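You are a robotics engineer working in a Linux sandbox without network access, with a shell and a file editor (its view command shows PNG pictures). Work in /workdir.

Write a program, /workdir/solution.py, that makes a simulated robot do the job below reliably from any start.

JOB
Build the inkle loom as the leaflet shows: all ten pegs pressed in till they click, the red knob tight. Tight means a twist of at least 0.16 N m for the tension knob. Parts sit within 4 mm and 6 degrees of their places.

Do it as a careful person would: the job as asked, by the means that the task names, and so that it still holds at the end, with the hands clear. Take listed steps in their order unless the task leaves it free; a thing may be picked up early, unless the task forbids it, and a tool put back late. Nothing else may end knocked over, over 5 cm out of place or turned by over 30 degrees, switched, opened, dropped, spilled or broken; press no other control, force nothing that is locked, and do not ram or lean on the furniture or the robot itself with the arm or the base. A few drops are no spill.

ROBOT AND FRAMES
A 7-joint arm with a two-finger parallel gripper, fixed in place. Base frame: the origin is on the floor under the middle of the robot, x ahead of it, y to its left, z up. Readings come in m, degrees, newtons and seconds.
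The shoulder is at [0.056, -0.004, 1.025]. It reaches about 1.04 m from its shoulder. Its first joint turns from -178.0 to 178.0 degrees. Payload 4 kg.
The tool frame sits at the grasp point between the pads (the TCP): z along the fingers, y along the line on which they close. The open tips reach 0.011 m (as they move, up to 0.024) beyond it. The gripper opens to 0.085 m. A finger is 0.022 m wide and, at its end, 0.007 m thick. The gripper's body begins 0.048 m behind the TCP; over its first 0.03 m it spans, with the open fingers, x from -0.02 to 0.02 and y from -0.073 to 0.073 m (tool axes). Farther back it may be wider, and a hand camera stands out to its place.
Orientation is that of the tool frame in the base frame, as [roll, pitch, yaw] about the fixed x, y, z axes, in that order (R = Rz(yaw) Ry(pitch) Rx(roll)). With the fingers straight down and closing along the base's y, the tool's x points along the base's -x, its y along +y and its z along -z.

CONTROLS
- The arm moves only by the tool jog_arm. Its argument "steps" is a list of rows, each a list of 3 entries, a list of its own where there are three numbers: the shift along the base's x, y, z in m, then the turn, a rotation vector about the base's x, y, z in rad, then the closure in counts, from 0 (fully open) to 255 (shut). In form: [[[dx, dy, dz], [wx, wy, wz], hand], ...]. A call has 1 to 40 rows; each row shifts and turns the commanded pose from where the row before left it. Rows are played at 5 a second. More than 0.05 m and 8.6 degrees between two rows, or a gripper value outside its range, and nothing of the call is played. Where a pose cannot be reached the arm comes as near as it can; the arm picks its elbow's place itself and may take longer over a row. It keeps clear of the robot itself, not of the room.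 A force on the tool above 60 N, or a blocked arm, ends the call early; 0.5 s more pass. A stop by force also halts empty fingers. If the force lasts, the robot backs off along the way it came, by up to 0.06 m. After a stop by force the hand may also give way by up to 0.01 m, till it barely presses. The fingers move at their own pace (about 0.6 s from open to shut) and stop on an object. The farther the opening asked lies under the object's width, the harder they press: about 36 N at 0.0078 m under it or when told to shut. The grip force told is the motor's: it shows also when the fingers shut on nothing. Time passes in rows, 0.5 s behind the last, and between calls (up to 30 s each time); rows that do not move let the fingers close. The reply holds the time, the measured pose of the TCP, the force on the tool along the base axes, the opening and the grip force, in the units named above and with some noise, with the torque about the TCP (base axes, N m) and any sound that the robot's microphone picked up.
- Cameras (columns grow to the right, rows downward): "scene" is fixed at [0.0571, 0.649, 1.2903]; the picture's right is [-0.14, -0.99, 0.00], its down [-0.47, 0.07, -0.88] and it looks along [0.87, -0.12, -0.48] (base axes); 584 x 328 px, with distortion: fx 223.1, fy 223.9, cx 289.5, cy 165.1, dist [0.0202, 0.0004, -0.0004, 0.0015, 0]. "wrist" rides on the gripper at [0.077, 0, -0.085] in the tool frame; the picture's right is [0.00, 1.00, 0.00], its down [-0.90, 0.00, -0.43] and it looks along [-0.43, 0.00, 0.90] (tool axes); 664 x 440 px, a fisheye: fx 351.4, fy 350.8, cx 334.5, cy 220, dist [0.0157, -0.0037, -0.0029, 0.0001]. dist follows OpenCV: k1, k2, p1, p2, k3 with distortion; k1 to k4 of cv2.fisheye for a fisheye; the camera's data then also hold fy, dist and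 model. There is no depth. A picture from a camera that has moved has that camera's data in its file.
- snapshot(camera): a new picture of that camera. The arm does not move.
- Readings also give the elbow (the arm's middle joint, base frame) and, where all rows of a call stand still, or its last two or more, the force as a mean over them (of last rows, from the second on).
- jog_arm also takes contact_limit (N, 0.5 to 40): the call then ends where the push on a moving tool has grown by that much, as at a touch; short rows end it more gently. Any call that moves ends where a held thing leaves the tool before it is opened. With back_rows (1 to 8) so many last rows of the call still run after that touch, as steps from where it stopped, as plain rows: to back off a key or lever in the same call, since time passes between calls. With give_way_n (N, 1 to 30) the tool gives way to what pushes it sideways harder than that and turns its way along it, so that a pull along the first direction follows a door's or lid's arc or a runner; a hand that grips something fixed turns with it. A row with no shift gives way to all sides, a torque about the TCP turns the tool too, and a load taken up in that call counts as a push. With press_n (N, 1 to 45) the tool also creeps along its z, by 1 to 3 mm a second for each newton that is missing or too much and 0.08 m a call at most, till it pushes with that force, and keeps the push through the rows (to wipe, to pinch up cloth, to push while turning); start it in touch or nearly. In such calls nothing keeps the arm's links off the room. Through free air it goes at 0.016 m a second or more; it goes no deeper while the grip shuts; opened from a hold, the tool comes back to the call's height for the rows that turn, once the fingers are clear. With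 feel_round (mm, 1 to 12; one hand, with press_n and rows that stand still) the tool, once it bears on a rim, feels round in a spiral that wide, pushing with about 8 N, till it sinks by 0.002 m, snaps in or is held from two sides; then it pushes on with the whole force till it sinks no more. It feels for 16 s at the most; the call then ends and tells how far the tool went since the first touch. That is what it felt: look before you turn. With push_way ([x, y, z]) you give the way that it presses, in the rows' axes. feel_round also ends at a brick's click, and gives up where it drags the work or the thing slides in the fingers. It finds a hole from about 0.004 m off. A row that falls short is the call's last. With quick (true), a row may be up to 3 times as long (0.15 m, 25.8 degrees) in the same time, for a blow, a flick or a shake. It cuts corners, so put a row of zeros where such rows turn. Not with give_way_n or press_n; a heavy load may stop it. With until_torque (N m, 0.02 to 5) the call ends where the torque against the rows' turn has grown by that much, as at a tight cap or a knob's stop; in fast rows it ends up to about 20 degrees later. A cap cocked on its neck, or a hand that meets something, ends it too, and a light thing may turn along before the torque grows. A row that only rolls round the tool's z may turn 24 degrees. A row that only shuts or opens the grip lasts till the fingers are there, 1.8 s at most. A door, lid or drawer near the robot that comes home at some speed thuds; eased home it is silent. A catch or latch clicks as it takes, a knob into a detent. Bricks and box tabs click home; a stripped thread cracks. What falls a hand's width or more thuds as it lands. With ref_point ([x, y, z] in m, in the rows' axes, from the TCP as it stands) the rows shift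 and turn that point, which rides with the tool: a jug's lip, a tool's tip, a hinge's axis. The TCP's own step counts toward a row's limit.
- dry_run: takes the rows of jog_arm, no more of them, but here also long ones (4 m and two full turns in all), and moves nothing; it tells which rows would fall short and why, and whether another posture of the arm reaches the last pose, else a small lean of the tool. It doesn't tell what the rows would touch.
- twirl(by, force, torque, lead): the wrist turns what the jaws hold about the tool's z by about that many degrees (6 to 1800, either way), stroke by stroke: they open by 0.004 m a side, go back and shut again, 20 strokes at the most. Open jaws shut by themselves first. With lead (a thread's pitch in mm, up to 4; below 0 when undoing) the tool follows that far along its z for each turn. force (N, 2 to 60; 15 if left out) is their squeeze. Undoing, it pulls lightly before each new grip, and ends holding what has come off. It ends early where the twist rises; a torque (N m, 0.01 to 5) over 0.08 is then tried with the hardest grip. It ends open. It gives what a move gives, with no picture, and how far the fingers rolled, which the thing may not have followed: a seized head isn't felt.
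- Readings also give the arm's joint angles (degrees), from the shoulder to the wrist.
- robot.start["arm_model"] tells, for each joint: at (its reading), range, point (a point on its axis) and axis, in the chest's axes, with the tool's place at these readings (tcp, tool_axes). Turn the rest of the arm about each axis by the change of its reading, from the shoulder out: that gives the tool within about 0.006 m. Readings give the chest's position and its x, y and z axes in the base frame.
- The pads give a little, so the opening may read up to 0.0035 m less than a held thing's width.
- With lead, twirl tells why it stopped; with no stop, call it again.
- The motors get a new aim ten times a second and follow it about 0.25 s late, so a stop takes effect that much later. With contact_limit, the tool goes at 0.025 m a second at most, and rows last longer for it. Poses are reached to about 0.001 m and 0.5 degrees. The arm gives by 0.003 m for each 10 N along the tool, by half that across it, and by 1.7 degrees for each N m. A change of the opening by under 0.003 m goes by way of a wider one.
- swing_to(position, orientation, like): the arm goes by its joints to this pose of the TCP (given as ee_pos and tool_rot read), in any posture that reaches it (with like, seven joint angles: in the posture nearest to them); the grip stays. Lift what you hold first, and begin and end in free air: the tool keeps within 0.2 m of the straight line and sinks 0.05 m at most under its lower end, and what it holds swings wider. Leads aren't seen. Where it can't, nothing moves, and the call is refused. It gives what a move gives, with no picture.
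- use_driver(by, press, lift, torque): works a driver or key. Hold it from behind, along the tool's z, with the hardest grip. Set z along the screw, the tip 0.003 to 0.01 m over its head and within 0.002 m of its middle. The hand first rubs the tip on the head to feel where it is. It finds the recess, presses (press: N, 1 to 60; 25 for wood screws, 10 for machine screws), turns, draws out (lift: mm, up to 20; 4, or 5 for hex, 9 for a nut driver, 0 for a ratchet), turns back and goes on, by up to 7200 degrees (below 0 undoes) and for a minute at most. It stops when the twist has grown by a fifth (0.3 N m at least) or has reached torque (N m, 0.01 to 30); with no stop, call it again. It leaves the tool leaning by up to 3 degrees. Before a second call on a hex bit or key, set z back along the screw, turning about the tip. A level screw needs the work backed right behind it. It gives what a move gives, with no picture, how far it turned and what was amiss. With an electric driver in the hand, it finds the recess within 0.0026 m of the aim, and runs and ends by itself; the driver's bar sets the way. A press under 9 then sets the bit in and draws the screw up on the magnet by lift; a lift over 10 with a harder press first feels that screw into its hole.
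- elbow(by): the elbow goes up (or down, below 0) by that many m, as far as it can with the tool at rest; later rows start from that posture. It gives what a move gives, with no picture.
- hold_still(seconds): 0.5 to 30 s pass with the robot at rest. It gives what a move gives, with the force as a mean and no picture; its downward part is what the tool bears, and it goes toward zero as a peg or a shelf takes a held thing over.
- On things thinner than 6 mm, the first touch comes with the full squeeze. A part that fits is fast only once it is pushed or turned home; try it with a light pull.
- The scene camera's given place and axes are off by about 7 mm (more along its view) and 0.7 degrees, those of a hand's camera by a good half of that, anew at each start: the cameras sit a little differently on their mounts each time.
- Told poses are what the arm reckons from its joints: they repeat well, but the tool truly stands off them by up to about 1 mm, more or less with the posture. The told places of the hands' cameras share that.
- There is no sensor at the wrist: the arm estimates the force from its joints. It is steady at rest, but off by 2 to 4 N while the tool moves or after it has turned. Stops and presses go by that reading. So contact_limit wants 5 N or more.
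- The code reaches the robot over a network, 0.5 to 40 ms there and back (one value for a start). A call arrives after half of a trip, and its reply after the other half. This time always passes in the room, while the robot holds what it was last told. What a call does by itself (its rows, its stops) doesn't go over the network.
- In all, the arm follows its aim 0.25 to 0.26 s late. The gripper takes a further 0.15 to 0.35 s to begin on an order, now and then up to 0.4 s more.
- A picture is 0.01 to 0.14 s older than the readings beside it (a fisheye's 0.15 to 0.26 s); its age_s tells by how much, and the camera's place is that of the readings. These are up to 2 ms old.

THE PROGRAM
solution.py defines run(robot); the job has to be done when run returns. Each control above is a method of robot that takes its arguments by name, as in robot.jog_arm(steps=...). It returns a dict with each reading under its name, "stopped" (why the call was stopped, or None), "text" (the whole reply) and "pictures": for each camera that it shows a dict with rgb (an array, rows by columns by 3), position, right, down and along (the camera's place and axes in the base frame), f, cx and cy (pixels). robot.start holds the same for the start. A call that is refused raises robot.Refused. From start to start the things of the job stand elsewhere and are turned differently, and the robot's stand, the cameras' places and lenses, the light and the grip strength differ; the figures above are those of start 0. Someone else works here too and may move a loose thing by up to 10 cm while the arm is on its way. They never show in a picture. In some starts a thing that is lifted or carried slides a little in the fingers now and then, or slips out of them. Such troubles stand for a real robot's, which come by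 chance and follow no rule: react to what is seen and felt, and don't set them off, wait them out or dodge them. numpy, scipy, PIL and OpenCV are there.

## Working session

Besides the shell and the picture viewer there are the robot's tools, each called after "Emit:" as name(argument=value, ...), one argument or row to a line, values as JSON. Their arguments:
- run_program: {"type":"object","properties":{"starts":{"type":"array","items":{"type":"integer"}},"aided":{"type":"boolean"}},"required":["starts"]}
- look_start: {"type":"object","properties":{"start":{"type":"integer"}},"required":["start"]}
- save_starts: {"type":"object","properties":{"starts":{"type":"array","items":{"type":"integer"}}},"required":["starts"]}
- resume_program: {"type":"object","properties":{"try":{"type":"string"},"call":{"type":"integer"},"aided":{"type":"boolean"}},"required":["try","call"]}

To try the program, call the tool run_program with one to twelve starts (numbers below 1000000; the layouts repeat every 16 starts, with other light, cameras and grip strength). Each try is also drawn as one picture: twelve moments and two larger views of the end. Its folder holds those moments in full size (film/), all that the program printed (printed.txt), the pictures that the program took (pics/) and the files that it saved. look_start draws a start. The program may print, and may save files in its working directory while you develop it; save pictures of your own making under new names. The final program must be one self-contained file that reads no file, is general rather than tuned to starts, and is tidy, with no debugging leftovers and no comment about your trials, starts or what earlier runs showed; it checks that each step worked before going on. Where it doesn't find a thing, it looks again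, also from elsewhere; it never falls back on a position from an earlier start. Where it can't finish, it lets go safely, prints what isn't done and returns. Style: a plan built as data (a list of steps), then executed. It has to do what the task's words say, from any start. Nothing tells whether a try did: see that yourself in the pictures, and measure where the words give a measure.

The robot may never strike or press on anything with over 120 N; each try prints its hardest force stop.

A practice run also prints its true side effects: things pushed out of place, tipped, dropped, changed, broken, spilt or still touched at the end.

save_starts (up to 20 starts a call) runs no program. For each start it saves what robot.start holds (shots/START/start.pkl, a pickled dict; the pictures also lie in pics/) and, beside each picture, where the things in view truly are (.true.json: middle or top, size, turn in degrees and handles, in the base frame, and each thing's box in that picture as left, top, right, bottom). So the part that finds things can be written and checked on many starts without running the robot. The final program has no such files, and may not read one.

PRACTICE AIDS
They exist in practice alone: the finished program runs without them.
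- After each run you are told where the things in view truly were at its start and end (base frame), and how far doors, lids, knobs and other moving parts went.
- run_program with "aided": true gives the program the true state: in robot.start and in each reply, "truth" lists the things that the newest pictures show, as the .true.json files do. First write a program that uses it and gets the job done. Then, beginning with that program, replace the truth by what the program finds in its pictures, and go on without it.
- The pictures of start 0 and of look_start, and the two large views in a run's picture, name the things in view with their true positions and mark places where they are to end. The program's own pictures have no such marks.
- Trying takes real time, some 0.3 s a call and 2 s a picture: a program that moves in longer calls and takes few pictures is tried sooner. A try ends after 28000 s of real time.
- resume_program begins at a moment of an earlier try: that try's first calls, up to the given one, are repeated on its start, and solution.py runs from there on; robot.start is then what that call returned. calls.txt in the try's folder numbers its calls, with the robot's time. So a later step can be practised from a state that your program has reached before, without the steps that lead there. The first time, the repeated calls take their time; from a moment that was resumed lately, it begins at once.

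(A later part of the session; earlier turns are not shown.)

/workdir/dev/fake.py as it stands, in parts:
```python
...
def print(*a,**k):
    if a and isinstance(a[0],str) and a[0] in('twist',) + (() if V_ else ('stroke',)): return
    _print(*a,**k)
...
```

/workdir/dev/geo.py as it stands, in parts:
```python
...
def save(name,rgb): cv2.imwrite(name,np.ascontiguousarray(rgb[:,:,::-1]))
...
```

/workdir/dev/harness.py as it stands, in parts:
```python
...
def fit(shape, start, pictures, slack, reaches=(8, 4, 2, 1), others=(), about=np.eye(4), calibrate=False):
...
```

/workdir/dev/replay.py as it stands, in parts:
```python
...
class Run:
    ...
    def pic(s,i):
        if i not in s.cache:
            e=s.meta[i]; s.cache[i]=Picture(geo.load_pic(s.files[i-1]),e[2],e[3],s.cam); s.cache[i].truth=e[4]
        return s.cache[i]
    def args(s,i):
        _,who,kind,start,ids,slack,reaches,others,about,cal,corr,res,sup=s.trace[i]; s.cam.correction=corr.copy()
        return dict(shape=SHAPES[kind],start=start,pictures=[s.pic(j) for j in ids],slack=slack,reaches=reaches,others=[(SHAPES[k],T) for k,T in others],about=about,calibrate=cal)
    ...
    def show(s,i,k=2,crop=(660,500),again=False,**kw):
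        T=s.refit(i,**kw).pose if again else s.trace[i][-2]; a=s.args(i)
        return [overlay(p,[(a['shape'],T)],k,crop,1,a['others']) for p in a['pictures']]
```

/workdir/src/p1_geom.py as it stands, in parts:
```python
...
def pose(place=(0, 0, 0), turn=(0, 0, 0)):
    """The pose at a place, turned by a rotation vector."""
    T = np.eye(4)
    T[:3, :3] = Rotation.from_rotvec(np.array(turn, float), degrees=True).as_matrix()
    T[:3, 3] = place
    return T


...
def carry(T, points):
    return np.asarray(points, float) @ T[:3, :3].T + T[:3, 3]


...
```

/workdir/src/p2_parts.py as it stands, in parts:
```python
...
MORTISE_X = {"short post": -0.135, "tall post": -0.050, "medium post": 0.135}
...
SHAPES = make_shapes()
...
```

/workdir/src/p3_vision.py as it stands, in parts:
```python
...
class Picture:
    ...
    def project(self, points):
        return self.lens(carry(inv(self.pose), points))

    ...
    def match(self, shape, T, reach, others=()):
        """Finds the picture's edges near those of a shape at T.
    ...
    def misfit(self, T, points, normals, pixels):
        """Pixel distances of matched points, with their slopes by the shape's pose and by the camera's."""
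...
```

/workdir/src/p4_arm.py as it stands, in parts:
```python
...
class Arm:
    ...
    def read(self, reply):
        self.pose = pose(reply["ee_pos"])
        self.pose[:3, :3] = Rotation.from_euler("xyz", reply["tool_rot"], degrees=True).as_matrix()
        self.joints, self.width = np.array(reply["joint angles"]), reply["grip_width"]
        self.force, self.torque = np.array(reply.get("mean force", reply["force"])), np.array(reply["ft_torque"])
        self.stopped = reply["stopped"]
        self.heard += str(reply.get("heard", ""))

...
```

```bash
cd /workdir; grep -n "STEP 8" -A75 runs/022_start13*/log.txt | cut -c1-220; ls runs | tail -5
```

```text
534:STEP 8 press peg 1 into the short post call 446 t 566.5 cpu 38
535-    c447 t574.0  try_route<travel n30  [ 43.6 601.3 860.1] F [ 0.3 -1.1 -2.2] w85.3 q [101  63  83 108 -74  47  52]   
536-    pic 85 off [-1.4 -0.5 -0.4] 0.31
537-    c450 t576.4  try_route<travel n5  [103.6 597.9 860.6] F [ 0.7  1.6 -2.8] w85.3 q [ 67  51  66 107 -87  68  74]   
538-    pic 86 off [-0.6 -0.8 -0.4] 0.21
539-  recognise#280 peg [85, 86] 1 of 1 cpu 0.3
540-       [-222.2   -9.1  -21.5]  err [ 0.2 -0.6 -1.2] yaw -44.5/-45 tilt 0.0/90
541-  pick peg 8 tilt 15 w 0.014 cost 0
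542-    c453 t583.4  try_route<travel n26  [ 78.8 600.5 845.7] F [ 0.4  0.8 -2.4] w26.4 q [  83   67   87   99  -81   77 -118]   
543-    pic 87 off [ 0.6 -1.7 -0.6] 0.10
544-  fit#282 confirm peg [85, 86, 87] sup 0.63 n455 moved [-0.   0.   0.1] [ 0.2 -0.  -0.1] err [ 0.2 -0.6 -1. ] yaw -44.5/-45 tilt 0.2/90
545-  fit#283 confirm peg [87] sup 0.50 n164 moved [-0.  -0.3 -0. ] [ 0. -0.  0.] err [ 0.2 -0.9 -1.1] yaw -44.5/-45 tilt 0.0/90
546-    c456 t585.1  pick<pick n2  [ 78.8 613.2 799.9] F [0.4 0.8 0.6] w26.4 q [  81   72   83   98  -86   74 -117]   
547-    c457 t586.8  feel<pick n6 {'contact_limit': 6} [ 78.6 619.2 779. ] F [-0.6  0.1 -2.4] w26.4 q [  80   73   81   97  -88   72 -117]   
548-    c458 t587.9  grip<pick n1  [ 78.5 619.1 779. ] F [-0.6 -0.4 -2.4] w14.4 q [  80   73   81   97  -88   72 -117]   
549-    c459 t589.0  pick<pick n2  [ 77.9 619.1 839.2] F [-0.1 -0.4 -2.6] w14.4 q [  81   68   86   95  -82   76 -120]   
550-    c460 t591.3  try_route<travel n9  [166.4 566.6 900.6] F [-1.6 -0.5 -0.2] w14.4 q [  74   60   89   99  -74   80 -110]   
551-    pic 88 off [-0.6 -0.4  0.3] 0.14
552-  fit#285 check_hold peg [88] sup 0.47 n79 moved [-0.   1.3  1.2] [-0.6  0.  -0. ] err [ 0.1 -0.5 -0.2] yaw -44.7/-45 tilt 0.8/89
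553-  fit#286 check_base base [88] sup 0.57 n287 moved [0.1 0.4 0.3] [ 0.  -0.  -0.1] at [300.3 644.9 783.5] yaw -44.87
554-  fit#287 aim_peg short post [88] sup 1.00 n15 moved [-0.   0.1  0.1] [-0.6  0.   0. ] err [-0.2  0.7 -1.5] yaw -44.9/-45 tilt 89.3/90
555-    c463 t593.2  aim_peg<press_peg n2  [166.2 581.7 830.2] F [-1.  -1.  -0.8] w14.4 q [  72   66   84  100  -82   76 -107]   
556-    pic 89 off [-0.1 -0.5 -0.1] 0.10
557-  fit#289 aim_peg short post [88, 89] sup 0.44 n85 moved [0.  0.1 0.1] [ 0.2  0.  -0.2] err [-0.   0.6 -1.4] yaw -44.9/-45 tilt 89.5/90
558-TROUBLE c465 p89 the short post does not stand as it did
559-press peg 1 into the short post: the short post does not stand as it did
560-    c466 t595.4  let_go<attempt n1  [166.5 581.4 870.4] F [-1.1 -0.8 -2.1] w14.4 q [  72   63   87   98  -78   78 -110]   
561-    c467 t599.4  grip<release n1  [166.4 581.3 870.5] F [-0.2 -0.8 -1.9] w26.0 q [  72   63   87   98  -78   78 -110]   
562-    c468 t600.3  release<let_go n2  [165.9 563.7 938.8] F [-1.2 -1.8 -2.1] w26.0 q [  74   57   93   96  -71   83 -112]   
563-    c469 t605.3  try_route<travel n22  [130.  570.9 951.4] F [-0.5 -0.6 -3.2] w85.3 q [ 95  45  81 106 -47  42  36]   
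564-    pic 90 off [0.1 0.1 0.3] 0.17
565-    c472 t607.5  try_route<travel n5  [187.2 558.5 951. ] F [-1.   0.8 -3.1] w85.3 q [ 56  32  59 105 -67  59  62]   
566-    pic 91 off [-0.2 -0.1 -0.2] 0.12
567-  recognise#294 peg [90, 91] 1 of 1 cpu 0.3
568-       [-129.4 -135.5  -26.5]  err [-0.6 -2.2 -1.7] yaw 139.4/-41 tilt 0.0/90
569-  pick peg 8 tilt 15 w 0.014 cost 60
570-    c475 t610.5  try_route<change_posture n4  [ 177.7  518.9 1079.9] F [ 0.1  0.9 -1.9] w26.4 q [ 68  18  70  98 -48  67  43]   
571-    c476 t615.6 swing_to swing<change_posture n0 {'like': [18.628306311549025, 33.910488704118116, -30.75670308841564, 59.10336600685028, 17.855915556036592, 105.79257716822472, 4.939032176006788]} [ 155.2  487.4 107
572-    c477 t617.7  try_route<travel n7  [168.2 541.4 845.3] F [ 0.1  0.8 -1.5] w26.4 q [ 21  52 -25  70  23  78   1]   
573-    pic 92 off [-0.3 -0.7 -0.2] 0.11
574-  fit#296 confirm peg [90, 91, 92] sup 0.83 n486 moved [0.  0.  0.3] [-0.5 -0.   0.1] err [-0.6 -2.2 -1.4] yaw 139.5/-41 tilt 0.5/90
575-  fit#297 confirm peg [92] sup 0.81 n164 moved [ 0. -0.  0.] [0.  0.  0.1] err [-0.5 -2.2 -1.4] yaw 139.6/-41 tilt 0.0/90
576-    c480 t619.5  pick<pick n2  [170.2 529.6 800.1] F [ 0.8 -1.5 -4.6] w26.4 q [ 20  54 -24  75  24  71   0]   
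577-    c481 t621.2  feel<pick n6 {'contact_limit': 6} [170.1 523.5 778.8] F [-0.2  0.6  1. ] w26.4 q [ 20  55 -24  77  25  68   0]   
578-    c482 t622.3  grip<pick n1  [170.2 524.5 778.6] F [-1.4  1.3  1.3] w14.4 q [ 20  56 -24  77  25  68   0]   
579-    c483 t623.2  pick<pick n2  [170.7 524.1 839.8] F [-0.8  0.9  2.3] w14.4 q [ 20  50 -25  74  22  75   2]   
580-    c484 t629.0  try_route<travel n26  [165.5 568.2 905.9] F [-2.4 -0.4  3.4] w14.4 q [ -9  51 -72  95  58  59 149]   
581-    pic 93 off [0.1 0.1 0.9] 0.23
582-  fit#299 check_hold peg [93] sup 0.60 n83 moved [-0.1 -0.9  0.7] [ 0.3 -0.  -0. ] err [-0.1 -0.7  0.3] yaw -45.0/135 tilt 0.4/90
583-  fit#300 check_base base [93] sup 0.60 n293 moved [ 0.3 -0.5 -0. ] [ 0.  0. -0.] at [300.6 644.4 783.4] yaw -44.87
584-  fit#301 aim_peg short post [93] sup 1.00 n15 moved [-0.   0.1  0. ] [-0.4 -0.  -0. ] err [ 0.1 -0.1 -1.5] yaw -44.9/-45 tilt 89.5/90
585-    c487 t630.7  aim_peg<press_peg n2  [164.9 584.2 834.8] F [-2.9 -0.2  4. ] w14.4 q [ -5  58 -65  96  66  54 144]   
586-    pic 94 off [-0.7 -0.2  0.5] 0.24
587-  fit#303 aim_peg short post [93, 94] sup 0.43 n87 moved [-0.1  0.1  0.1] [ 0.2 -0.   0.2] err [-0.2 -0.2 -1.4] yaw -44.9/-45 tilt 89.7/90
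588-TROUBLE c489 p94 the short post does not stand as it did
589-press peg 1 into the short post: the short post does not stand as it did
590-    c490 t632.4  let_go<attempt n2  [165.2 583.2 875.8] F [-0.6  0.5  3.2] w14.4 q [ -6  54 -69  93  61  59 148]   
591-    c491 t634.7  try_route<travel n4  [259.2 490.2 827.2] F [-1.5 -0.2  3. ] w14.4 q [-25  56 -68 106  67  50 154]   
592-    pic 95 off [ 0.   0.1 -0. ] 0.16
593-  fit#305 check_hold peg [95] sup 0.67 n86 moved [-0.  -0.9  1.3] [-0.7 -0.   0. ] err [-0.6 -1.4  1. ] yaw -44.8/135 tilt 0.8/90
594-    c494 t636.3  lay_down<let_go n1  [258.7 490.3 788. ] F [-0.8 -0.6  5.5] w14.4 q [-23  59 -63 109  73  45 149]   
595-    c495 t637.7  feel<lay_down n4 {'contact_limit': 6} [259.2 490.5 778.3] F [-1.1 -1.1  3.7] w14.4 q [-22  59 -62 109  75  44 148]   
596-    c496 t639.2  grip<release n1  [259.1 490.4 778.3] F [-0.6 -0.2 -1.2] w26.4 q [-23  59 -62 109  75  44 148]   
597-    c497 t640.2  release<lay_down n2  [258.7 472.1 844. ] F [-2.2 -0.8 -3.3] w26.4 q [-28  53 -70 109  65  48 155]   
598-    c498 t645.9  try_route<travel n25  [218.4 484.4 856.4] F [-0.2  1.6 -4. ] w85.3 q [ 30  29 -11 121  72  29 -79]   
599-    pic 96 off [ 0.5 -0.9  0.6] 0.30
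600-    c501 t648.4  try_route<travel n5  [271.3 459.1 856.8] F [-2.3  3.5 -3.6] w85.3 q [-35  41 -54 120  48  14 -33]   
601-    pic 97 off [ 0.6 -1.   0.2] 0.12
602-  recognise#310 peg [96, 97] 1 of 1 cpu 0.3
603-       [ -42.4 -140.5  -25.5]  err [-1.  -0.4  0.1] yaw -44.9/135 tilt 0.0/90
604-  pick peg 8 tilt 15 w 0.014 cost 60
605-    c504 t655.5  try_route<travel n27  [258.7 468.  848. ] F [-0.8  0.6 -1.1] w26.4 q [-31  64 -84 109  75  64 148]   
606-    pic 98 off [ 0.1 -2.2  1.4] 0.15
607-  fit#312 confirm peg [96, 97, 98] sup 0.78 n450 moved [0.1 0.1 0.5] [-1.   0.   0.1] err [-0.9 -0.3  0.6] yaw -44.8/135 tilt 1.0/90
608-  fit#313 confirm peg [98] sup 0.63 n164 moved [0.  0.6 0. ] [-0. -0. -0.] err [-0.9  0.3  0.6] yaw -44.9/135 tilt 0.0/90
609-    c507 t657.2  pick<pick n2  [258.  482.7 802.1] F [-1.1 -0.7 -2.3] w26.4 q [-28  69 -79 109  81  61 145]   
020_start26
021_start13
022_start13
022_start16
022_start26
```

```bash
cd /workdir; grep -n "STEP 8" -A70 runs/022_start26*/log.txt | cut -c1-220
```

```text
543:STEP 8 press peg 1 into the short post call 453 t 687.8 cpu 50
544-    c454 t693.5  try_route<travel n25  [ -4.  572.  853.6] F [ 0.8 -0.4  1.1] w85.3 q [ 30  45 -50 111 -94 -55 100]   
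545-    pic 87 off [-3.3 -0.4 -5.1] 0.66
546-    c457 t695.8  try_route<travel n5  [ 56.1 573.5 855.9] F [ 0.5 -1.1  0.8] w85.3 q [  -9   55  -68  110 -111  -31  130]   
547-    pic 88 off [-2.5 -0.5 -3.9] 0.41
548-  recognise#310 peg [87, 88] 1 of 1 cpu 0.3
549-       [-219.1 -145.   -21.5]  err [ 0.6  0.7 -0.6] yaw -44.5/-45 tilt 0.0/90
550-  pick peg 8 tilt 15 w 0.014 cost 0
551-    c460 t703.6  try_route<travel n30  [ 28.3 573.5 844.6] F [ 1.1 -0.5  1.5] w26.6 q [  32   37  -22  102 -153  -31  -25]   
552-    pic 89 off [-0.6 -0.5 -2.5] 0.39
553-  fit#312 confirm peg [87, 88, 89] sup 0.62 n455 moved [-0.  -0.   0.1] [ 0.3 -0.   0.1] err [ 0.5  0.7 -0.5] yaw -44.4/-45 tilt 0.3/90
554-  fit#313 confirm peg [89] sup 0.56 n164 moved [-0.   0.4  0. ] [-0. -0. -0.] err [ 0.5  1.1 -0.5] yaw -44.4/-45 tilt 0.0/90
555-    c463 t705.4  pick<pick n2  [ 28.6 586.6 798.8] F [ 0.8 -2.4  1.3] w26.6 q [  34   42  -19  101 -149  -26  -28]   
556-    c464 t707.1  feel<pick n6 {'contact_limit': 6} [ 29.  592.1 778.2] F [0.6 2.  0.1] w26.6 q [  35   45  -18  101 -148  -24  -29]   
557-    c465 t708.3  grip<pick n1  [ 28.8 592.2 778.2] F [0.5 2.2 0.1] w14.4 q [  35   45  -18  101 -148  -24  -29]   
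558-    c466 t709.2  pick<pick n2  [ 28.6 592.3 838. ] F [-0.1  1.9  0. ] w14.4 q [  32   39  -22   98 -152  -32  -24]   
559-    c467 t710.7  try_route<travel n4  [115.9 671.3 898.1] F [ 0.2  3.  -0.1] w14.4 q [  22   45  -29   76 -154  -51  -13]   
560-    pic 90 off [-0.2  0.3 -1.4] 0.26
561-  fit#315 check_hold peg [90] sup 0.40 n74 moved [0.1 1.7 1.2] [-0.2  0.   0. ] err [-0.1  1.9 -0.4] yaw -47.8/-48 tilt 0.5/89
562-TROUBLE c469 p90 the peg has shifted in the fingers
563-press peg 1 into the short post: the peg has shifted in the fingers
564-    c470 t712.2  let_go<attempt n1  [116.2 671.  937.2] F [-0.5  2.5 -0.6] w14.4 q [  22   42  -31   72 -155  -56  -12]   
565-    c471 t715.3  grip<release n1  [116.  671.  936.8] F [-0.4  2.1 -0.2] w26.3 q [  22   42  -31   72 -155  -56  -12] thud  
566-    c472 t716.2  release<let_go n2  [ 114.8  653.2 1005.5] F [-0.4  0.9  0. ] w26.3 q [  20   37  -34   69 -157  -65  -10]   
567-    c473 t721.6  try_route<travel n23  [  84.   654.6 1016.5] F [ 0.6  1.8 -0.2] w85.0 q [  20   40  -58   82 -115  -69  134]   
568-    pic 91 off [ 0.4 -1.1 -1.5] 0.37
569-    c476 t723.9  try_route<travel n5  [ 142.6  648.3 1017.3] F [ 0.2  1.2 -0.7] w85.0 q [ -12   50  -78   81 -135  -56  152]   
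570-    pic 92 off [ 0.6 -0.9 -1.5] 0.12
571-  recognise#320 peg [91, 92] 1 of 1 cpu 0.3
572-       [-225.9  -15.1  -20.4]  err [-0.2  0.8  0.3] yaw -44.7/-45 tilt 0.0/90
573-  pick peg 8 tilt 15 w 0.014 cost 0
574-    c479 t731.4  try_route<travel n28  [ 27.2 704.6 847. ] F [0.1 1.5 0.2] w25.9 q [  33   51  -27   72 -151  -48  -20]   
575-    pic 93 off [-1.   0.5 -0.7] 0.32
576-  fit#322 confirm peg [91, 92, 93] sup 0.69 n460 moved [0.3 0.1 1.2] [-1.2  0.   0. ] err [0.1 0.9 1.5] yaw -44.6/-45 tilt 1.2/90
577-  fit#323 confirm peg [93] sup 0.70 n164 moved [0.  0.2 0. ] [-0. -0. -0.] err [0.1 1.2 1.5] yaw -44.7/-45 tilt 0.0/90
578-    c482 t733.1  pick<pick n2  [ 27.8 717.5 802.6] F [-1.4  0.6  0.4] w25.9 q [  34   56  -26   71 -149  -44  -21]   
579-    c483 t734.8  feel<pick n6 {'contact_limit': 6} [ 28.1 722.8 780.7] F [-0.1  1.5 -0.9] w25.9 q [  34   58  -25   70 -148  -43  -22]   
580-    c484 t736.0  grip<pick n1  [ 28.2 722.9 781. ] F [ 0.1  1.5 -0.6] w14.4 q [  34   58  -25   70 -148  -43  -22]   
581-    c485 t736.9  pick<pick n2  [ 27.8 723.  841.6] F [ 2.1  2.3 -0.6] w14.4 q [  34   54  -26   68 -151  -50  -19]   
582-    c486 t739.1  try_route<travel n8  [115.5 671.7 899.8] F [ 1.3  1.2 -1. ] w14.4 q [  22   45  -30   76 -154  -51  -14]   
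583-    pic 94 off [-0.5  0.5 -0.7] 0.24
584-  fit#325 check_hold peg [94] sup 0.57 n79 moved [ 0.1 -0.6  0.9] [0.6 0.  0.1] err [0.2 0.5 2.2] yaw -47.4/-48 tilt 0.4/90
585-  fit#326 check_base base [94] sup 0.64 n288 moved [ 0.2  0.7 -0.2] [-0.   0.   0.1] at [254.7 741.3 783.7] yaw -47.61
586-  fit#327 aim_peg short post [94] sup 1.00 n15 moved [0.  0.1 0.1] [-0.4  0.   0. ] err [ 0.5  1.5 -1.4] yaw -47.6/-47 tilt 89.5/90
587-    c489 t741.0  aim_peg<press_peg n2  [117.2 688.4 829.6] F [ 1.6  0.8 -0.2] w14.4 q [  25   52  -26   75 -152  -46  -15]   
588-    pic 95 off [ 0.3  0.5 -0.2] 0.25
589-  fit#329 aim_peg short post [94, 95] sup 0.43 n86 moved [-0.   0.1  0.1] [ 0.2 -0.   0.1] err [ 0.3  1.5 -1.4] yaw -47.6/-47 tilt 89.6/90
590-TROUBLE c491 p95 the short post does not stand as it did
591-press peg 1 into the short post: the short post does not stand as it did
592-    c492 t742.5  let_go<attempt n1  [117.1 688.6 869. ] F [ 1.6  1.3 -0.8] w14.4 q [  24   49  -28   72 -153  -51  -14]   
593-    c493 t745.4  grip<release n1  [117.2 688.6 869.5] F [ 1.3  1.  -0.3] w26.3 q [  24   49  -28   72 -153  -51  -14]   
594-    c494 t746.4  release<let_go n2  [115.5 671.8 937. ] F [ 0.7  2.  -0.9] w26.3 q [  22   43  -31   71 -155  -58  -12]   
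595-    c495 t751.5  try_route<travel n23  [ 84.1 672.4 951.3] F [1.1 0.7 1. ] w85.3 q [  23   45  -52   84 -111  -64  129]   
596-    pic 96 off [-1.2  0.4  0.5] 0.18
597-    c498 t754.0  try_route<travel n5  [142.9 665.2 951.2] F [ 1.9  1.2 -0.9] w85.3 q [  -9   55  -73   84 -130  -49  150]   
598-    pic 97 off [-1.  -0.2  0.5] 0.33
599-  recognise#334 peg [96, 97] 1 of 1 cpu 0.2
600-       [-197.5  -95.7  -25.4]  err [0.  0.6 0.2] yaw 134.7/135 tilt 0.0/90
601-  pick peg 8 tilt 7 w 0.014 cost 80
602-    c501 t756.8  try_route<change_posture n5  [ 121.   532.  1079.2] F [1.3 2.  0.3] w25.9 q [ -31   40  -94   96 -143  -57  150]   
603-    c502 t770.6 swing_to swing<change_posture n0 {'like': [9.001312365236782, 33.98125370613588, -66.22692833974355, 71.97424392459183, 27.823705465949, 98.77282719843058, -25.140667692188202]} [  50.1  480.9 1080. ]
604-    c503 t772.9  try_route<travel n8  [ 53.5 674.6 846.6] F [ 0.6  1.1 -0.9] w25.9 q [ 30  68 -50  43  44  90 -17]   
605-    pic 98 off [ 0.6 -0.6 -0.4] 0.12
606-  fit#336 confirm peg [96, 97, 98] sup 0.72 n460 moved [0.1 0.  0.2] [ 0.4  0.  -0. ] err [0.1 0.6 0.5] yaw 134.7/135 tilt 0.4/90
607-  fit#337 confirm peg [98] sup 0.67 n164 moved [ 0.2 -0.5  0. ] [-0.  -0.   0.2] err [0.3 0.1 0.5] yaw 134.8/135 tilt 0.0/90
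608-    c506 t774.6  pick<pick n2  [ 52.8 668.7 800.1] F [ 2.1  0.5 -1.4] w25.9 q [ 29  70 -49  48  44  83 -19]   
609-    c507 t776.4  feel<pick n6 {'contact_limit': 6} [ 53.6 666.7 778.7] F [-0.1  1.4  0.4] w25.9 q [ 29  71 -48  50  44  81 -20]   
610-    c508 t777.5  grip<pick n1  [ 53.6 666.7 778.7] F [-0.3  1.6  0.6] w14.4 q [ 29  71 -48  50  44  81 -20]   
611-    c509 t778.4  pick<pick n2  [ 52.9 666.2 838.5] F [-0.4  0.4 -0.1] w14.4 q [ 29  67 -50  47  43  87 -18]   
612-    c510 t783.6  try_route<travel n23  [116.3 674.7 903.1] F [-0.6  2.5  3.3] w14.4 q [ 12  66 -77  62  67  84 150]   
613-    pic 99 off [ 0.2  1.5 -0.7] 0.37
```

```bash
cd /workdir; cat > tmp/b.py <<'E'
exec(open('/workdir/dev/replay.py').read())
from PIL import Image
R=Run('022_start13'); S=Run('022_start26')
def raw(p,T,k=4,crop=(640,480)):
    im=cv2.resize(p.rgb.clip(0,255).astype(np.uint8),None,fx=k,fy=k,interpolation=cv2.INTER_CUBIC)
    c=p.project(carry(T,[(0,-0.03,0)]))[0]*k
    return cv2.getRectSubPix(im,crop,tuple(map(float,c)))
R.args(283);S.args(315)
ims=[raw(R.pic(88),R.trace[285][-2],2,(660,880)),raw(S.pic(90),S.trace[315][-2],2,(660,880))]
Image.fromarray(np.hstack(ims)).save('tmp/a.png')
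ims=R.show(285,3,(660,880))+S.show(315,3,(660,880))
Image.fromarray(np.hstack(ims)).save('tmp/b.png')
E
python3 tmp/b.py
```

```text
(no output)
```

View /workdir/tmp/a.png

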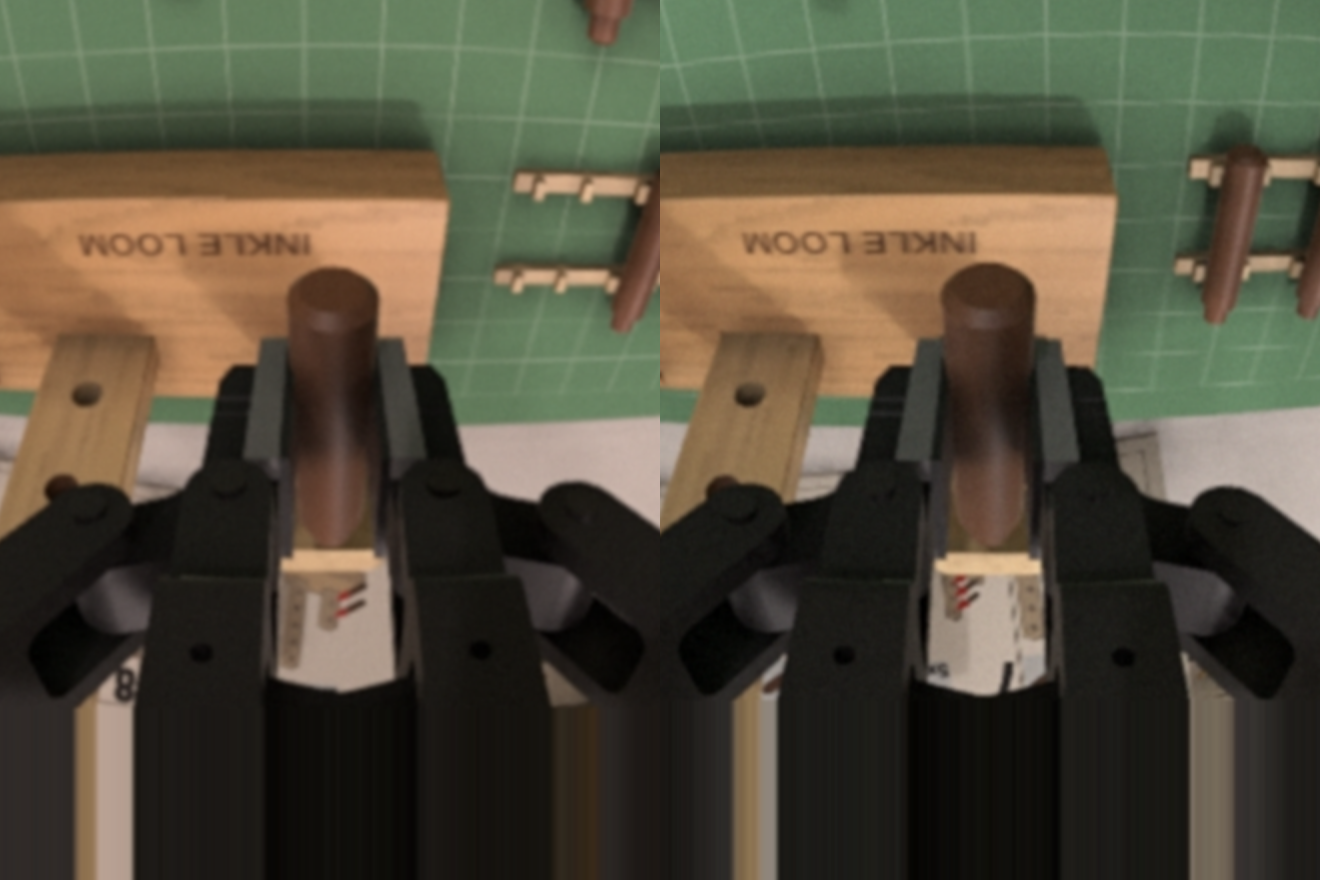

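View /workdir/tmp/b.png

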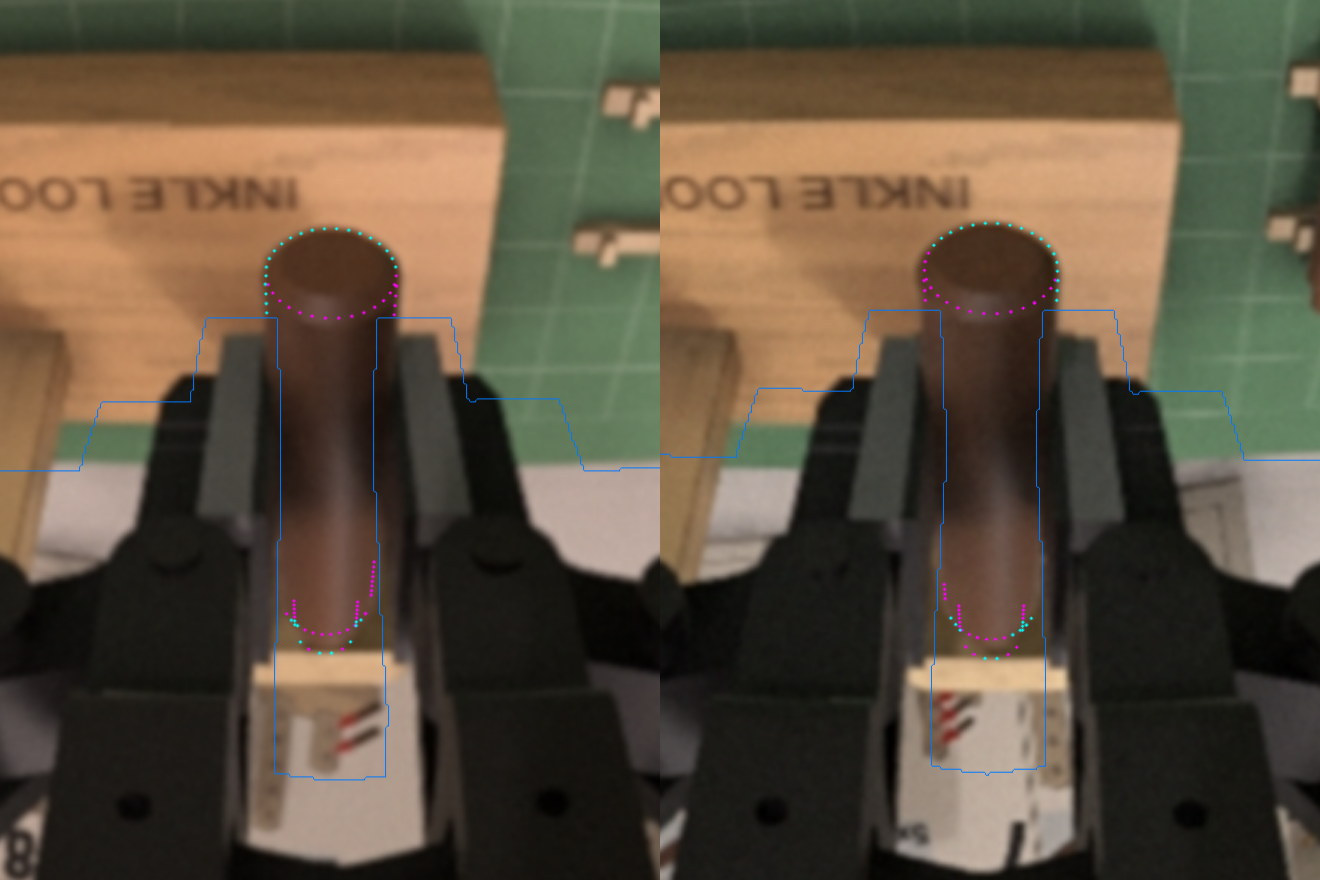

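```bash
cd /workdir; cat > tmp/b.py <<'E'
exec(open('/workdir/dev/replay.py').read())
from PIL import Image
R=Run('022_start13'); S=Run('022_start26')
def raw(p,T,k=4,crop=(640,480)):
    im=cv2.resize(p.rgb.clip(0,255).astype(np.uint8),None,fx=k,fy=k,interpolation=cv2.INTER_CUBIC)
    c=p.project(carry(T,[(0,-0.03,0)]))[0]*k
    return cv2.getRectSubPix(im,crop,tuple(map(float,c)))
R.args(296)
T=R.trace[296][-2]
ims=[raw(R.pic(i),T,4,(220,880)) for i in (90,91,92)]+R.show(296,4,(220,880))
Image.fromarray(np.hstack(ims)).save('tmp/a.png')
print([t for t in R.pic(92).truth if 'peg' in t['name']][:1])
E
python3 tmp/b.py
```

```text
[{'name': 'warp peg', 'centre': [0.294, 0.421, 0.763], 'size': [0.014, 0.014, 0.081], 'yaw': -45.0, 'tilt': 90, 'foot_top_z': [0.756, 0.77]}]
```

View /workdir/tmp/a.png

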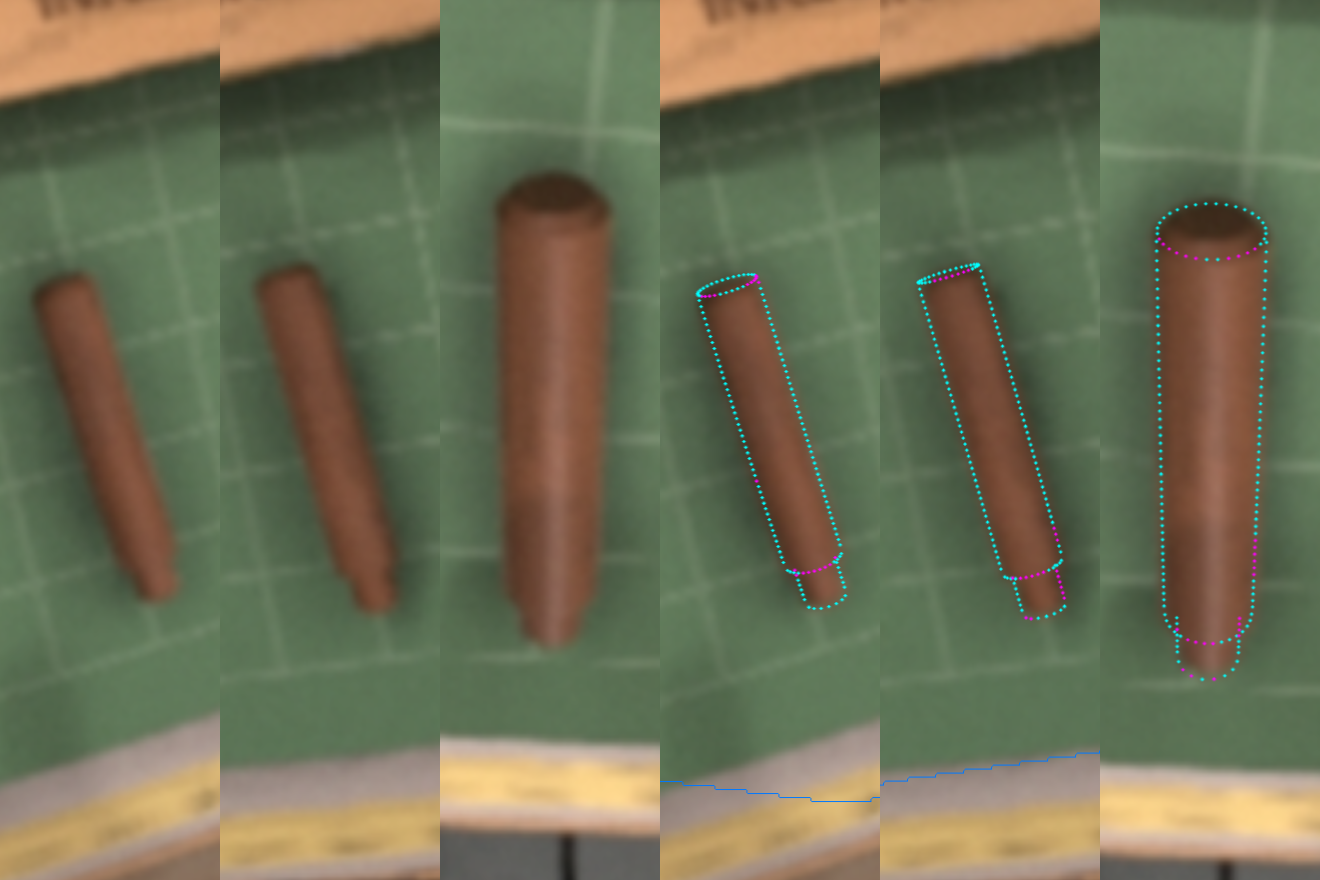

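```bash
cd /workdir; grep -h "find_base base\|correction" runs/02*/log.txt runs/01[789]*/log.txt | cut -c1-200; cat > tmp/b.py <<'E'
exec(open('/workdir/dev/replay.py').read())
for name in ('022_start13','022_start16','022_start26'):
    R=Run(name)
    i=[i for i,e in enumerate(R.trace) if e[0]=='fit' and e[1]=='find_base'][0]
    a=R.args(i); f=fit(**a); T=f.pose
    print(name,'z',T[2,3],f.support,[t for t in a['pictures'][0].truth if 'base' in t['name']])
    # residual by edge class, in mm outward
    acc={}
    for p in a['pictures']:
        pts,n,px,w=p.match(SHAPES['base'],T,2)
        e,own,_=p.misfit(T,pts,n,px)
        for q,ee,o,ww in zip(pts,e,own,w):
            if ww<0.2: continue
            top=q[2]>-0.001
            if abs(abs(q[0])-0.175)<1e-4: key=('top' if top else 'bot','x'); out=np.sign(q[0])*X
            elif abs(abs(q[1])-0.05)<1e-4: key=('top' if top else 'bot','y'); out=np.sign(q[1])*Y
            else:
                mx=min(MORTISE_X.values(),key=lambda m:abs(m-q[0]))
                if abs(abs(q[0]-mx)-0.0204)<1e-4: key=('mort','x'); out=np.sign(q[0]-mx)*X
                else: key=('mort','y'); out=np.sign(q[1]-0.02)*Y
            eye=carry(inv(T),p.pose[:3,3]); key+=('wall' if (eye-q)@out*(1 if key[0]!='mort' else -1)>0 else 'sil',)
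            acc.setdefault(key,[]).append(-ee/(o[:3]@out)*1000)
    for k,v in sorted(acc.items()): print('  ',k,len(v),'%.2f +- %.2f'%(np.median(v),np.std(v)))
E
python3 tmp/b.py
```

```text
  fit#7 find_base base [2, 3, 4, 5, 6] sup 0.97 n2679 moved [ 0.1 -6.   5.6] [-0.  -0.  -0.2] at [299.  644.3 783.3] yaw -45.15
  correction [-1.3  1.9 -5.9] [-1.4  2.9  2.5]
  fit#7 find_base base [2, 3, 4, 5, 6] sup 0.97 n2677 moved [4.8 0.6 3.7] [-0.  -0.  -0.4] at [350.2 645.9 783.8] yaw -45.05
  correction [ 0.8 -2.2 -1.1] [2.5 3.2 4.3]
  fit#7 find_base base [2, 3, 4, 5, 6] sup 0.97 n2724 moved [ 0.5 -2.2  6.3] [-0.  -0.   0.2] at [250.  745.2 783.9] yaw -45.02
  correction [ 1.1  1.1 -5.7] [ 1.2  0.1 -1.9]
  fit#7 find_base base [2, 3, 4, 5, 6] sup 0.94 n2675 moved [-0.3 -6.   6.2] [-0.  -0.  -0.1] at [298.8 644.1 783.9] yaw -44.95
  correction [-2.2  0.4 -6.3] [-5.8  5.1  0.1]
  fit#7 find_base base [2, 3, 4, 5, 6] sup 0.98 n2679 moved [4.9 0.6 3.4] [ 0.  -0.  -0.2] at [350.3 645.8 783.5] yaw -44.79
  correction [ 1.2 -1.8 -0.6] [3.4 2.1 1.6]
  fit#7 find_base base [2, 3, 4, 5, 6] sup 0.97 n2726 moved [ 0.6 -2.3  6.2] [-0.  -0.   0.3] at [250.  745.2 783.8] yaw -44.92
  correction [ 1.   0.9 -5.6] [ 0.8  0.2 -2.9]
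022_start13 z 0.7838874020118365 0.93560785 []
   ('bot', 'y', 'wall') 96 -0.02 +- 0.08
   ('mort', 'x', 'sil') 182 -0.78 +- 0.60
   ('mort', 'x', 'wall') 184 0.01 +- 0.65
   ('mort', 'y', 'sil') 480 -0.60 +- 0.28
   ('mort', 'y', 'wall') 498 -0.30 +- 0.20
   ('top', 'x', 'sil') 210 0.15 +- 0.93
   ('top', 'y', 'sil') 934 -0.03 +- 0.43
   ('top', 'y', 'wall') 91 -0.03 +- 0.13
022_start16 z 0.7835423038230336 0.97760355 []
   ('bot', 'y', 'wall') 99 -0.20 +- 0.11
   ('mort', 'x', 'sil') 182 -0.89 +- 0.32
   ('mort', 'x', 'wall') 181 0.24 +- 0.47
   ('mort', 'y', 'sil') 481 -0.44 +- 0.15
   ('mort', 'y', 'wall') 502 -0.24 +- 0.29
   ('top', 'x', 'sil') 204 -0.07 +- 0.28
   ('top', 'y', 'sil') 936 -0.04 +- 0.24
   ('top', 'y', 'wall') 94 0.06 +- 0.19
022_start26 z 0.7837787989315034 0.9662509 []
   ('bot', 'y', 'wall') 86 -0.41 +- 0.08
   ('mort', 'x', 'sil') 195 -0.91 +- 0.42
   ('mort', 'x', 'wall') 176 0.22 +- 0.33
   ('mort', 'y', 'sil') 489 -0.57 +- 0.17
   ('mort', 'y', 'wall') 489 -0.23 +- 0.28
   ('top', 'x', 'sil') 237 0.07 +- 0.32
   ('top', 'y', 'sil') 874 -0.08 +- 0.22
   ('top', 'y', 'wall') 180 0.17 +- 0.29
```

```bash
cd /workdir; grep -h "fit#.* \(confirm\|check_hold\|check_seat\)" runs/022*/log.txt runs/021*/log.txt | grep -v peg | awk '{$1="";print}' | sed 's/moved.*err/err/' | sort -s -k1,2 | cut -c1-130
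```

```text
 check_hold block [14] sup 0.78 n251 err [-0.6 0. -0.9] yaw -45.1/-45 tilt 2.1/0
 check_hold block [14] sup 0.83 n255 err [-0.6 0.5 0.3] yaw -44.6/-45 tilt 0.4/0
 check_hold block [14] sup 0.66 n213 err [0.7 0.5 1.6] yaw -44.6/-45 tilt 0.7/0
 check_hold knob [24] sup 0.84 n85 err [-0.7 -0.7 -1.6] yaw -14.8/13 tilt 1.5/2
 check_hold knob [24] sup 0.85 n86 err [ 0.9 -0.2 -0.8] yaw -14.6/-72 tilt 1.8/5
 check_hold knob [28] sup 0.78 n87 err [ 0.4 -1.4 -2.1] yaw 14.7/-58 tilt 0.8/3
 check_hold knob [27] sup 0.75 n90 err [-0.3 -0.2 -0.7] yaw 14.7/126 tilt 0.0/1
 check_hold medium post [70] sup 0.84 n173 err [-0.7 -0.9 0.3] yaw 45.2/45 tilt 0.6/0
 check_hold medium post [74] sup 0.85 n218 err [-0.1 -1.6 -1.2] yaw -44.5/-44 tilt 88.9/89
 check_hold medium post [66] sup 0.78 n178 err [ 0.5 0.6 -1. ] yaw 75.0/75 tilt 0.5/0
 check_hold medium post [70] sup 0.75 n218 err [ 0.2 -0.5 0.1] yaw -47.8/-48 tilt 88.5/90
 check_hold short post [61] sup 0.78 n171 err [-1.5 -0.9 -1.1] yaw 74.9/75 tilt 0.4/0
 check_hold short post [65] sup 0.78 n174 err [ 0.1 -1.2 -1.3] yaw -44.6/-45 tilt 89.9/90
 check_hold short post [61] sup 0.76 n186 err [ 0. -0.3 -0.6] yaw -47.8/-48 tilt 89.4/90
 check_hold tall post [79] sup 0.91 n226 err [-0.1 -0. -0.1] yaw 15.3/15 tilt 0.2/0
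 check_hold tall post [83] sup 0.87 n202 err [-0.1 -1.1 -0.9] yaw -44.8/-45 tilt 90.1/90
 check_hold tall post [77] sup 0.98 n278 err [ 0. 0.1 -1.3] yaw -104.9/-105 tilt 0.1/0
 check_hold tall post [81] sup 0.86 n207 err [ 0.7 1.1 -1.3] yaw 105.2/105 tilt 0.2/0
 check_hold tall post [85] sup 0.83 n202 err [-0.2 1.4 -1.1] yaw -47.4/-47 tilt 89.9/90
 check_hold washer [19] sup 0.83 n57 err [-0.7 -1.2 -1.3] yaw -14.7/-64 tilt 0.2/0
 check_hold washer [19] sup 0.70 n57 err [ 0.2 -0.2 -1. ] yaw -14.8/-62 tilt 0.2/1
 check_hold washer [19] sup 0.91 n57 err [-0.7 -0.2 -1.3] yaw 14.8/-31 tilt 0.2/1
 check_seat block [15] sup 0.85 n249 err [-1.2 -1.3 -2.3] yaw -45.2/-45 tilt 0.7/0
 check_seat block [15] sup 0.95 n258 err [ 0. 0.7 -2.1] yaw -44.9/-45 tilt 0.1/0
 check_seat block [15] sup 0.94 n262 err [ 0.1 -0.1 -3. ] yaw -45.1/-46 tilt 1.3/0
 check_seat knob [25] sup 0.84 n112 err [-0.4 -1.5 -1.3] yaw -44.9/-76 tilt 0.4/0
 check_seat knob [26] sup 0.81 n109 err [-0.6 -1.5 -1.1] yaw -45.0/-76 tilt 0.5/0
 check_seat knob [57] sup 0.81 n103 err [ 0.2 -0.6 -0.3] yaw -44.8/-109 tilt 0.5/0
 check_seat knob [29] sup 0.91 n105 err [ 0.2 0.4 -1.3] yaw -45.0/-145 tilt 0.1/0
 check_seat knob [30] sup 0.93 n97 err [ 0.1 0.3 -1.8] yaw -44.9/-145 tilt 0.4/0
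 check_seat knob [72] sup 0.90 n103 err [0.9 0.4 0.4] yaw -44.8/-170 tilt 0.6/0
 check_seat knob [73] sup 0.85 n101 err [1.1 0.6 0.1] yaw -44.8/-170 tilt 0.7/0
 check_seat knob [74] sup 0.85 n102 err [1.1 0.5 0.2] yaw -44.8/-170 tilt 0.7/0
 check_seat knob [28] sup 0.94 n104 err [ 0.8 0.2 -1.3] yaw -45.3/38 tilt 0.4/0
 check_seat knob [29] sup 0.93 n104 err [ 0.6 -0. -0.6] yaw -45.3/38 tilt 0.2/0
 check_seat knob [54] sup 0.92 n104 err [ 0.2 -0.1 -0.2] yaw -47.6/10 tilt 0.1/0
 check_seat medium post [75] sup 0.92 n230 err [-0.7 -0.2 -1.4] yaw -45.0/-45 tilt 89.5/90
 check_seat medium post [71] sup 0.98 n228 err [-0.1 0.3 -0.7] yaw -47.7/-48 tilt 89.9/90
 check_seat short post [66] sup 0.92 n170 err [-0.3 -0.3 -1.4] yaw -44.6/-45 tilt 89.6/90
 check_seat short post [62] sup 0.92 n172 err [ 0. 0.7 -1.1] yaw -47.4/-47 tilt 89.6/90
 check_seat tall post [84] sup 0.97 n300 err [-0.6 0.2 -1.2] yaw -44.7/-45 tilt 89.6/90
 check_seat tall post [86] sup 0.97 n278 err [ 0.5 2. -0.7] yaw -47.3/-47 tilt 89.4/90
 check_seat washer [20] sup 1.00 n42 err [-0.2 -0.5 -1.5] yaw -44.9/-65 tilt 1.1/0
 check_seat washer [20] sup 0.96 n50 err [ 0. 0.5 -1.4] yaw -45.0/-64 tilt 0.5/0
 check_seat washer [20] sup 1.00 n40 err [ 0.3 -0.2 -1. ] yaw -45.3/-34 tilt 0.1/0
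 confirm block [11, 12, 13] sup 0.89 n896 err [-0.2 -1.2 -0.7] yaw 27.1/27 tilt 0.6/0
 confirm block [13] sup 0.86 n300 err [-0.3 -1.3 -0.7] yaw 27.0/27 tilt 0.0/0
 confirm block [11, 12, 13] sup 0.90 n894 err [0.6 0.1 0.1] yaw 76.1/76 tilt 1.9/0
 confirm block [13] sup 0.89 n283 err [0.5 0.3 0.1] yaw 75.9/76 tilt 0.0/0
 confirm block [11, 12, 13] sup 0.93 n950 err [ 0.4 -0.5 0.1] yaw -44.9/-45 tilt 0.9/0
 confirm block [13] sup 0.96 n316 err [ 0.4 -0.4 0.1] yaw -44.8/-45 tilt 0.0/0
 confirm knob [21, 22, 23] sup 0.81 n336 err [-0.8 -0.7 -0.5] yaw 0.0/28 tilt 0.4/0
 confirm knob [23] sup 0.78 n112 err [-0.7 -0.5 -0.5] yaw 0.0/28 tilt 0.0/0
 confirm knob [21, 22, 23] sup 0.69 n343 err [ 0.8 0.4 -0.9] yaw -11.2/-57 tilt 48.6/45
 confirm knob [23] sup 0.75 n116 err [ 1.1 0.2 -1.1] yaw -11.2/-57 tilt 48.6/45
 confirm knob [25, 26, 27] sup 0.85 n324 err [ 0.5 0.3 -0.1] yaw -0.0/-73 tilt 0.1/0
 confirm knob [27] sup 0.88 n107 err [ 0.5 0.3 -0.1] yaw -0.0/-73 tilt 0.0/0
 confirm knob [21, 22, 23] sup 0.67 n330 err [-0.1 0.2 0.6] yaw -10.9/112 tilt 46.1/42
 confirm knob [23] sup 0.89 n94 err [-0.2 0.3 0.6] yaw -10.9/112 tilt 46.1/42
 confirm knob [24, 25, 26] sup 0.83 n305 err [ 0. -0.3 0.2] yaw 0.0/111 tilt 0.4/0
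 confirm knob [26] sup 0.90 n90 err [-0.1 -0.3 0.2] yaw 0.0/111 tilt 0.0/0
 confirm medium post [67, 68, 69] sup 0.83 n934 err [-0.4 -0.6 0. ] yaw -44.9/-45 tilt 0.5/0
 confirm medium post [69] sup 0.96 n262 err [-0.2 -0.4 0.1] yaw -44.9/-45 tilt 0.0/0
 confirm medium post [71, 72, 73] sup 0.83 n934 err [-0.9 -1. 0.3] yaw 44.7/45 tilt 1.7/0
 confirm medium post [73] sup 0.95 n278 err [-0.6 -0.6 0.3] yaw 44.9/45 tilt 0.0/0
 confirm medium post [63, 64, 65] sup 0.91 n932 err [-0. 0.2 -0.2] yaw -41.1/-41 tilt 0.0/0
 confirm medium post [65] sup 0.96 n262 err [ 0.1 0. -0.1] yaw -41.1/-41 tilt 0.0/0
 confirm medium post [67, 68, 69] sup 0.94 n952 err [-0.5 0. -0.2] yaw 74.9/75 tilt 0.2/0
 confirm medium post [69] sup 0.93 n280 err [-0.5 -0.1 -0.2] yaw 74.9/75 tilt 0.0/0
 confirm short post [58, 59, 60] sup 0.83 n718 err [-0.3 -0.9 -0.7] yaw -44.9/-45 tilt 0.6/0
 confirm short post [60] sup 0.94 n212 err [-0.1 -0.9 -0.7] yaw -44.8/-45 tilt 0.0/0
 confirm short post [62, 63, 64] sup 0.96 n724 err [-0.4 -1.5 -0. ] yaw 75.3/75 tilt 0.6/0
 confirm short post [64] sup 0.92 n218 err [-0.2 -1.3 -0. ] yaw 75.3/75 tilt 0.0/0
 confirm short post [55, 56, 57] sup 0.96 n723 err [-0.2 0.6 -0.2] yaw 104.7/105 tilt 0.2/0
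 confirm short post [57] sup 0.92 n217 err [-0.3 0.4 -0.2] yaw 104.7/105 tilt 0.0/0
 confirm short post [58, 59, 60] sup 0.89 n671 err [ 0.3 1. -0.9] yaw 97.3/97 tilt 0.6/0
 confirm short post [60] sup 0.89 n218 err [ 0.4 0.8 -0.8] yaw 97.2/97 tilt 0.0/0
 confirm tall post [76, 77, 78] sup 0.88 n1304 err [-0.4 -0.9 -0.3] yaw -44.9/-45 tilt 0.8/0
 confirm tall post [78] sup 1.00 n357 err [-0.3 -0.7 -0.3] yaw -44.9/-45 tilt 0.0/0
 confirm tall post [80, 81, 82] sup 0.98 n1111 err [-0.8 -1.3 0.1] yaw 14.6/15 tilt 0.1/0
 confirm tall post [82] sup 0.99 n342 err [-0.7 -0.8 0.1] yaw 14.6/15 tilt 0.0/0
 confirm tall post [74, 75, 76] sup 0.87 n1396 err [ 0.3 0.7 -0.9] yaw -101.4/-102 tilt 4.0/4
 confirm tall post [76] sup 0.95 n390 err [ 1.1 2. -0.8] yaw -101.5/-102 tilt 4.0/4
 confirm tall post [78, 79, 80] sup 0.97 n1372 err [-0.3 0.4 0.1] yaw -104.9/-105 tilt 0.1/0
 confirm tall post [80] sup 1.00 n366 err [-0.2 0.5 0.1] yaw -104.9/-105 tilt 0.0/0
 confirm tall post [82, 83, 84] sup 0.99 n1354 err [-0.4 -0.1 -0.3] yaw 105.2/105 tilt 0.0/0
 confirm tall post [84] sup 1.00 n346 err [-0.3 -0.3 -0.3] yaw 105.2/105 tilt 0.0/0
 confirm washer [16, 17, 18] sup 0.99 n225 err [-0.5 -0.8 -0.7] yaw -0.0/-45 tilt 0.1/0
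 confirm washer [18] sup 0.98 n76 err [-0.5 -0.8 -0.7] yaw -0.0/-45 tilt 0.0/0
 confirm washer [16, 17, 18] sup 0.98 n222 err [ 0.5 -0.4 -0.5] yaw -0.0/-45 tilt 0.2/0
 confirm washer [18] sup 0.99 n75 err [ 0.4 -0.5 -0.5] yaw -0.0/-45 tilt 0.0/0
 confirm washer [16, 17, 18] sup 0.99 n214 err [-0.2 -0.3 -1. ] yaw -0.0/-45 tilt 0.1/0
 confirm washer [18] sup 1.00 n64 err [-0.2 -0.3 -1. ] yaw -0.0/-45 tilt 0.0/0
```

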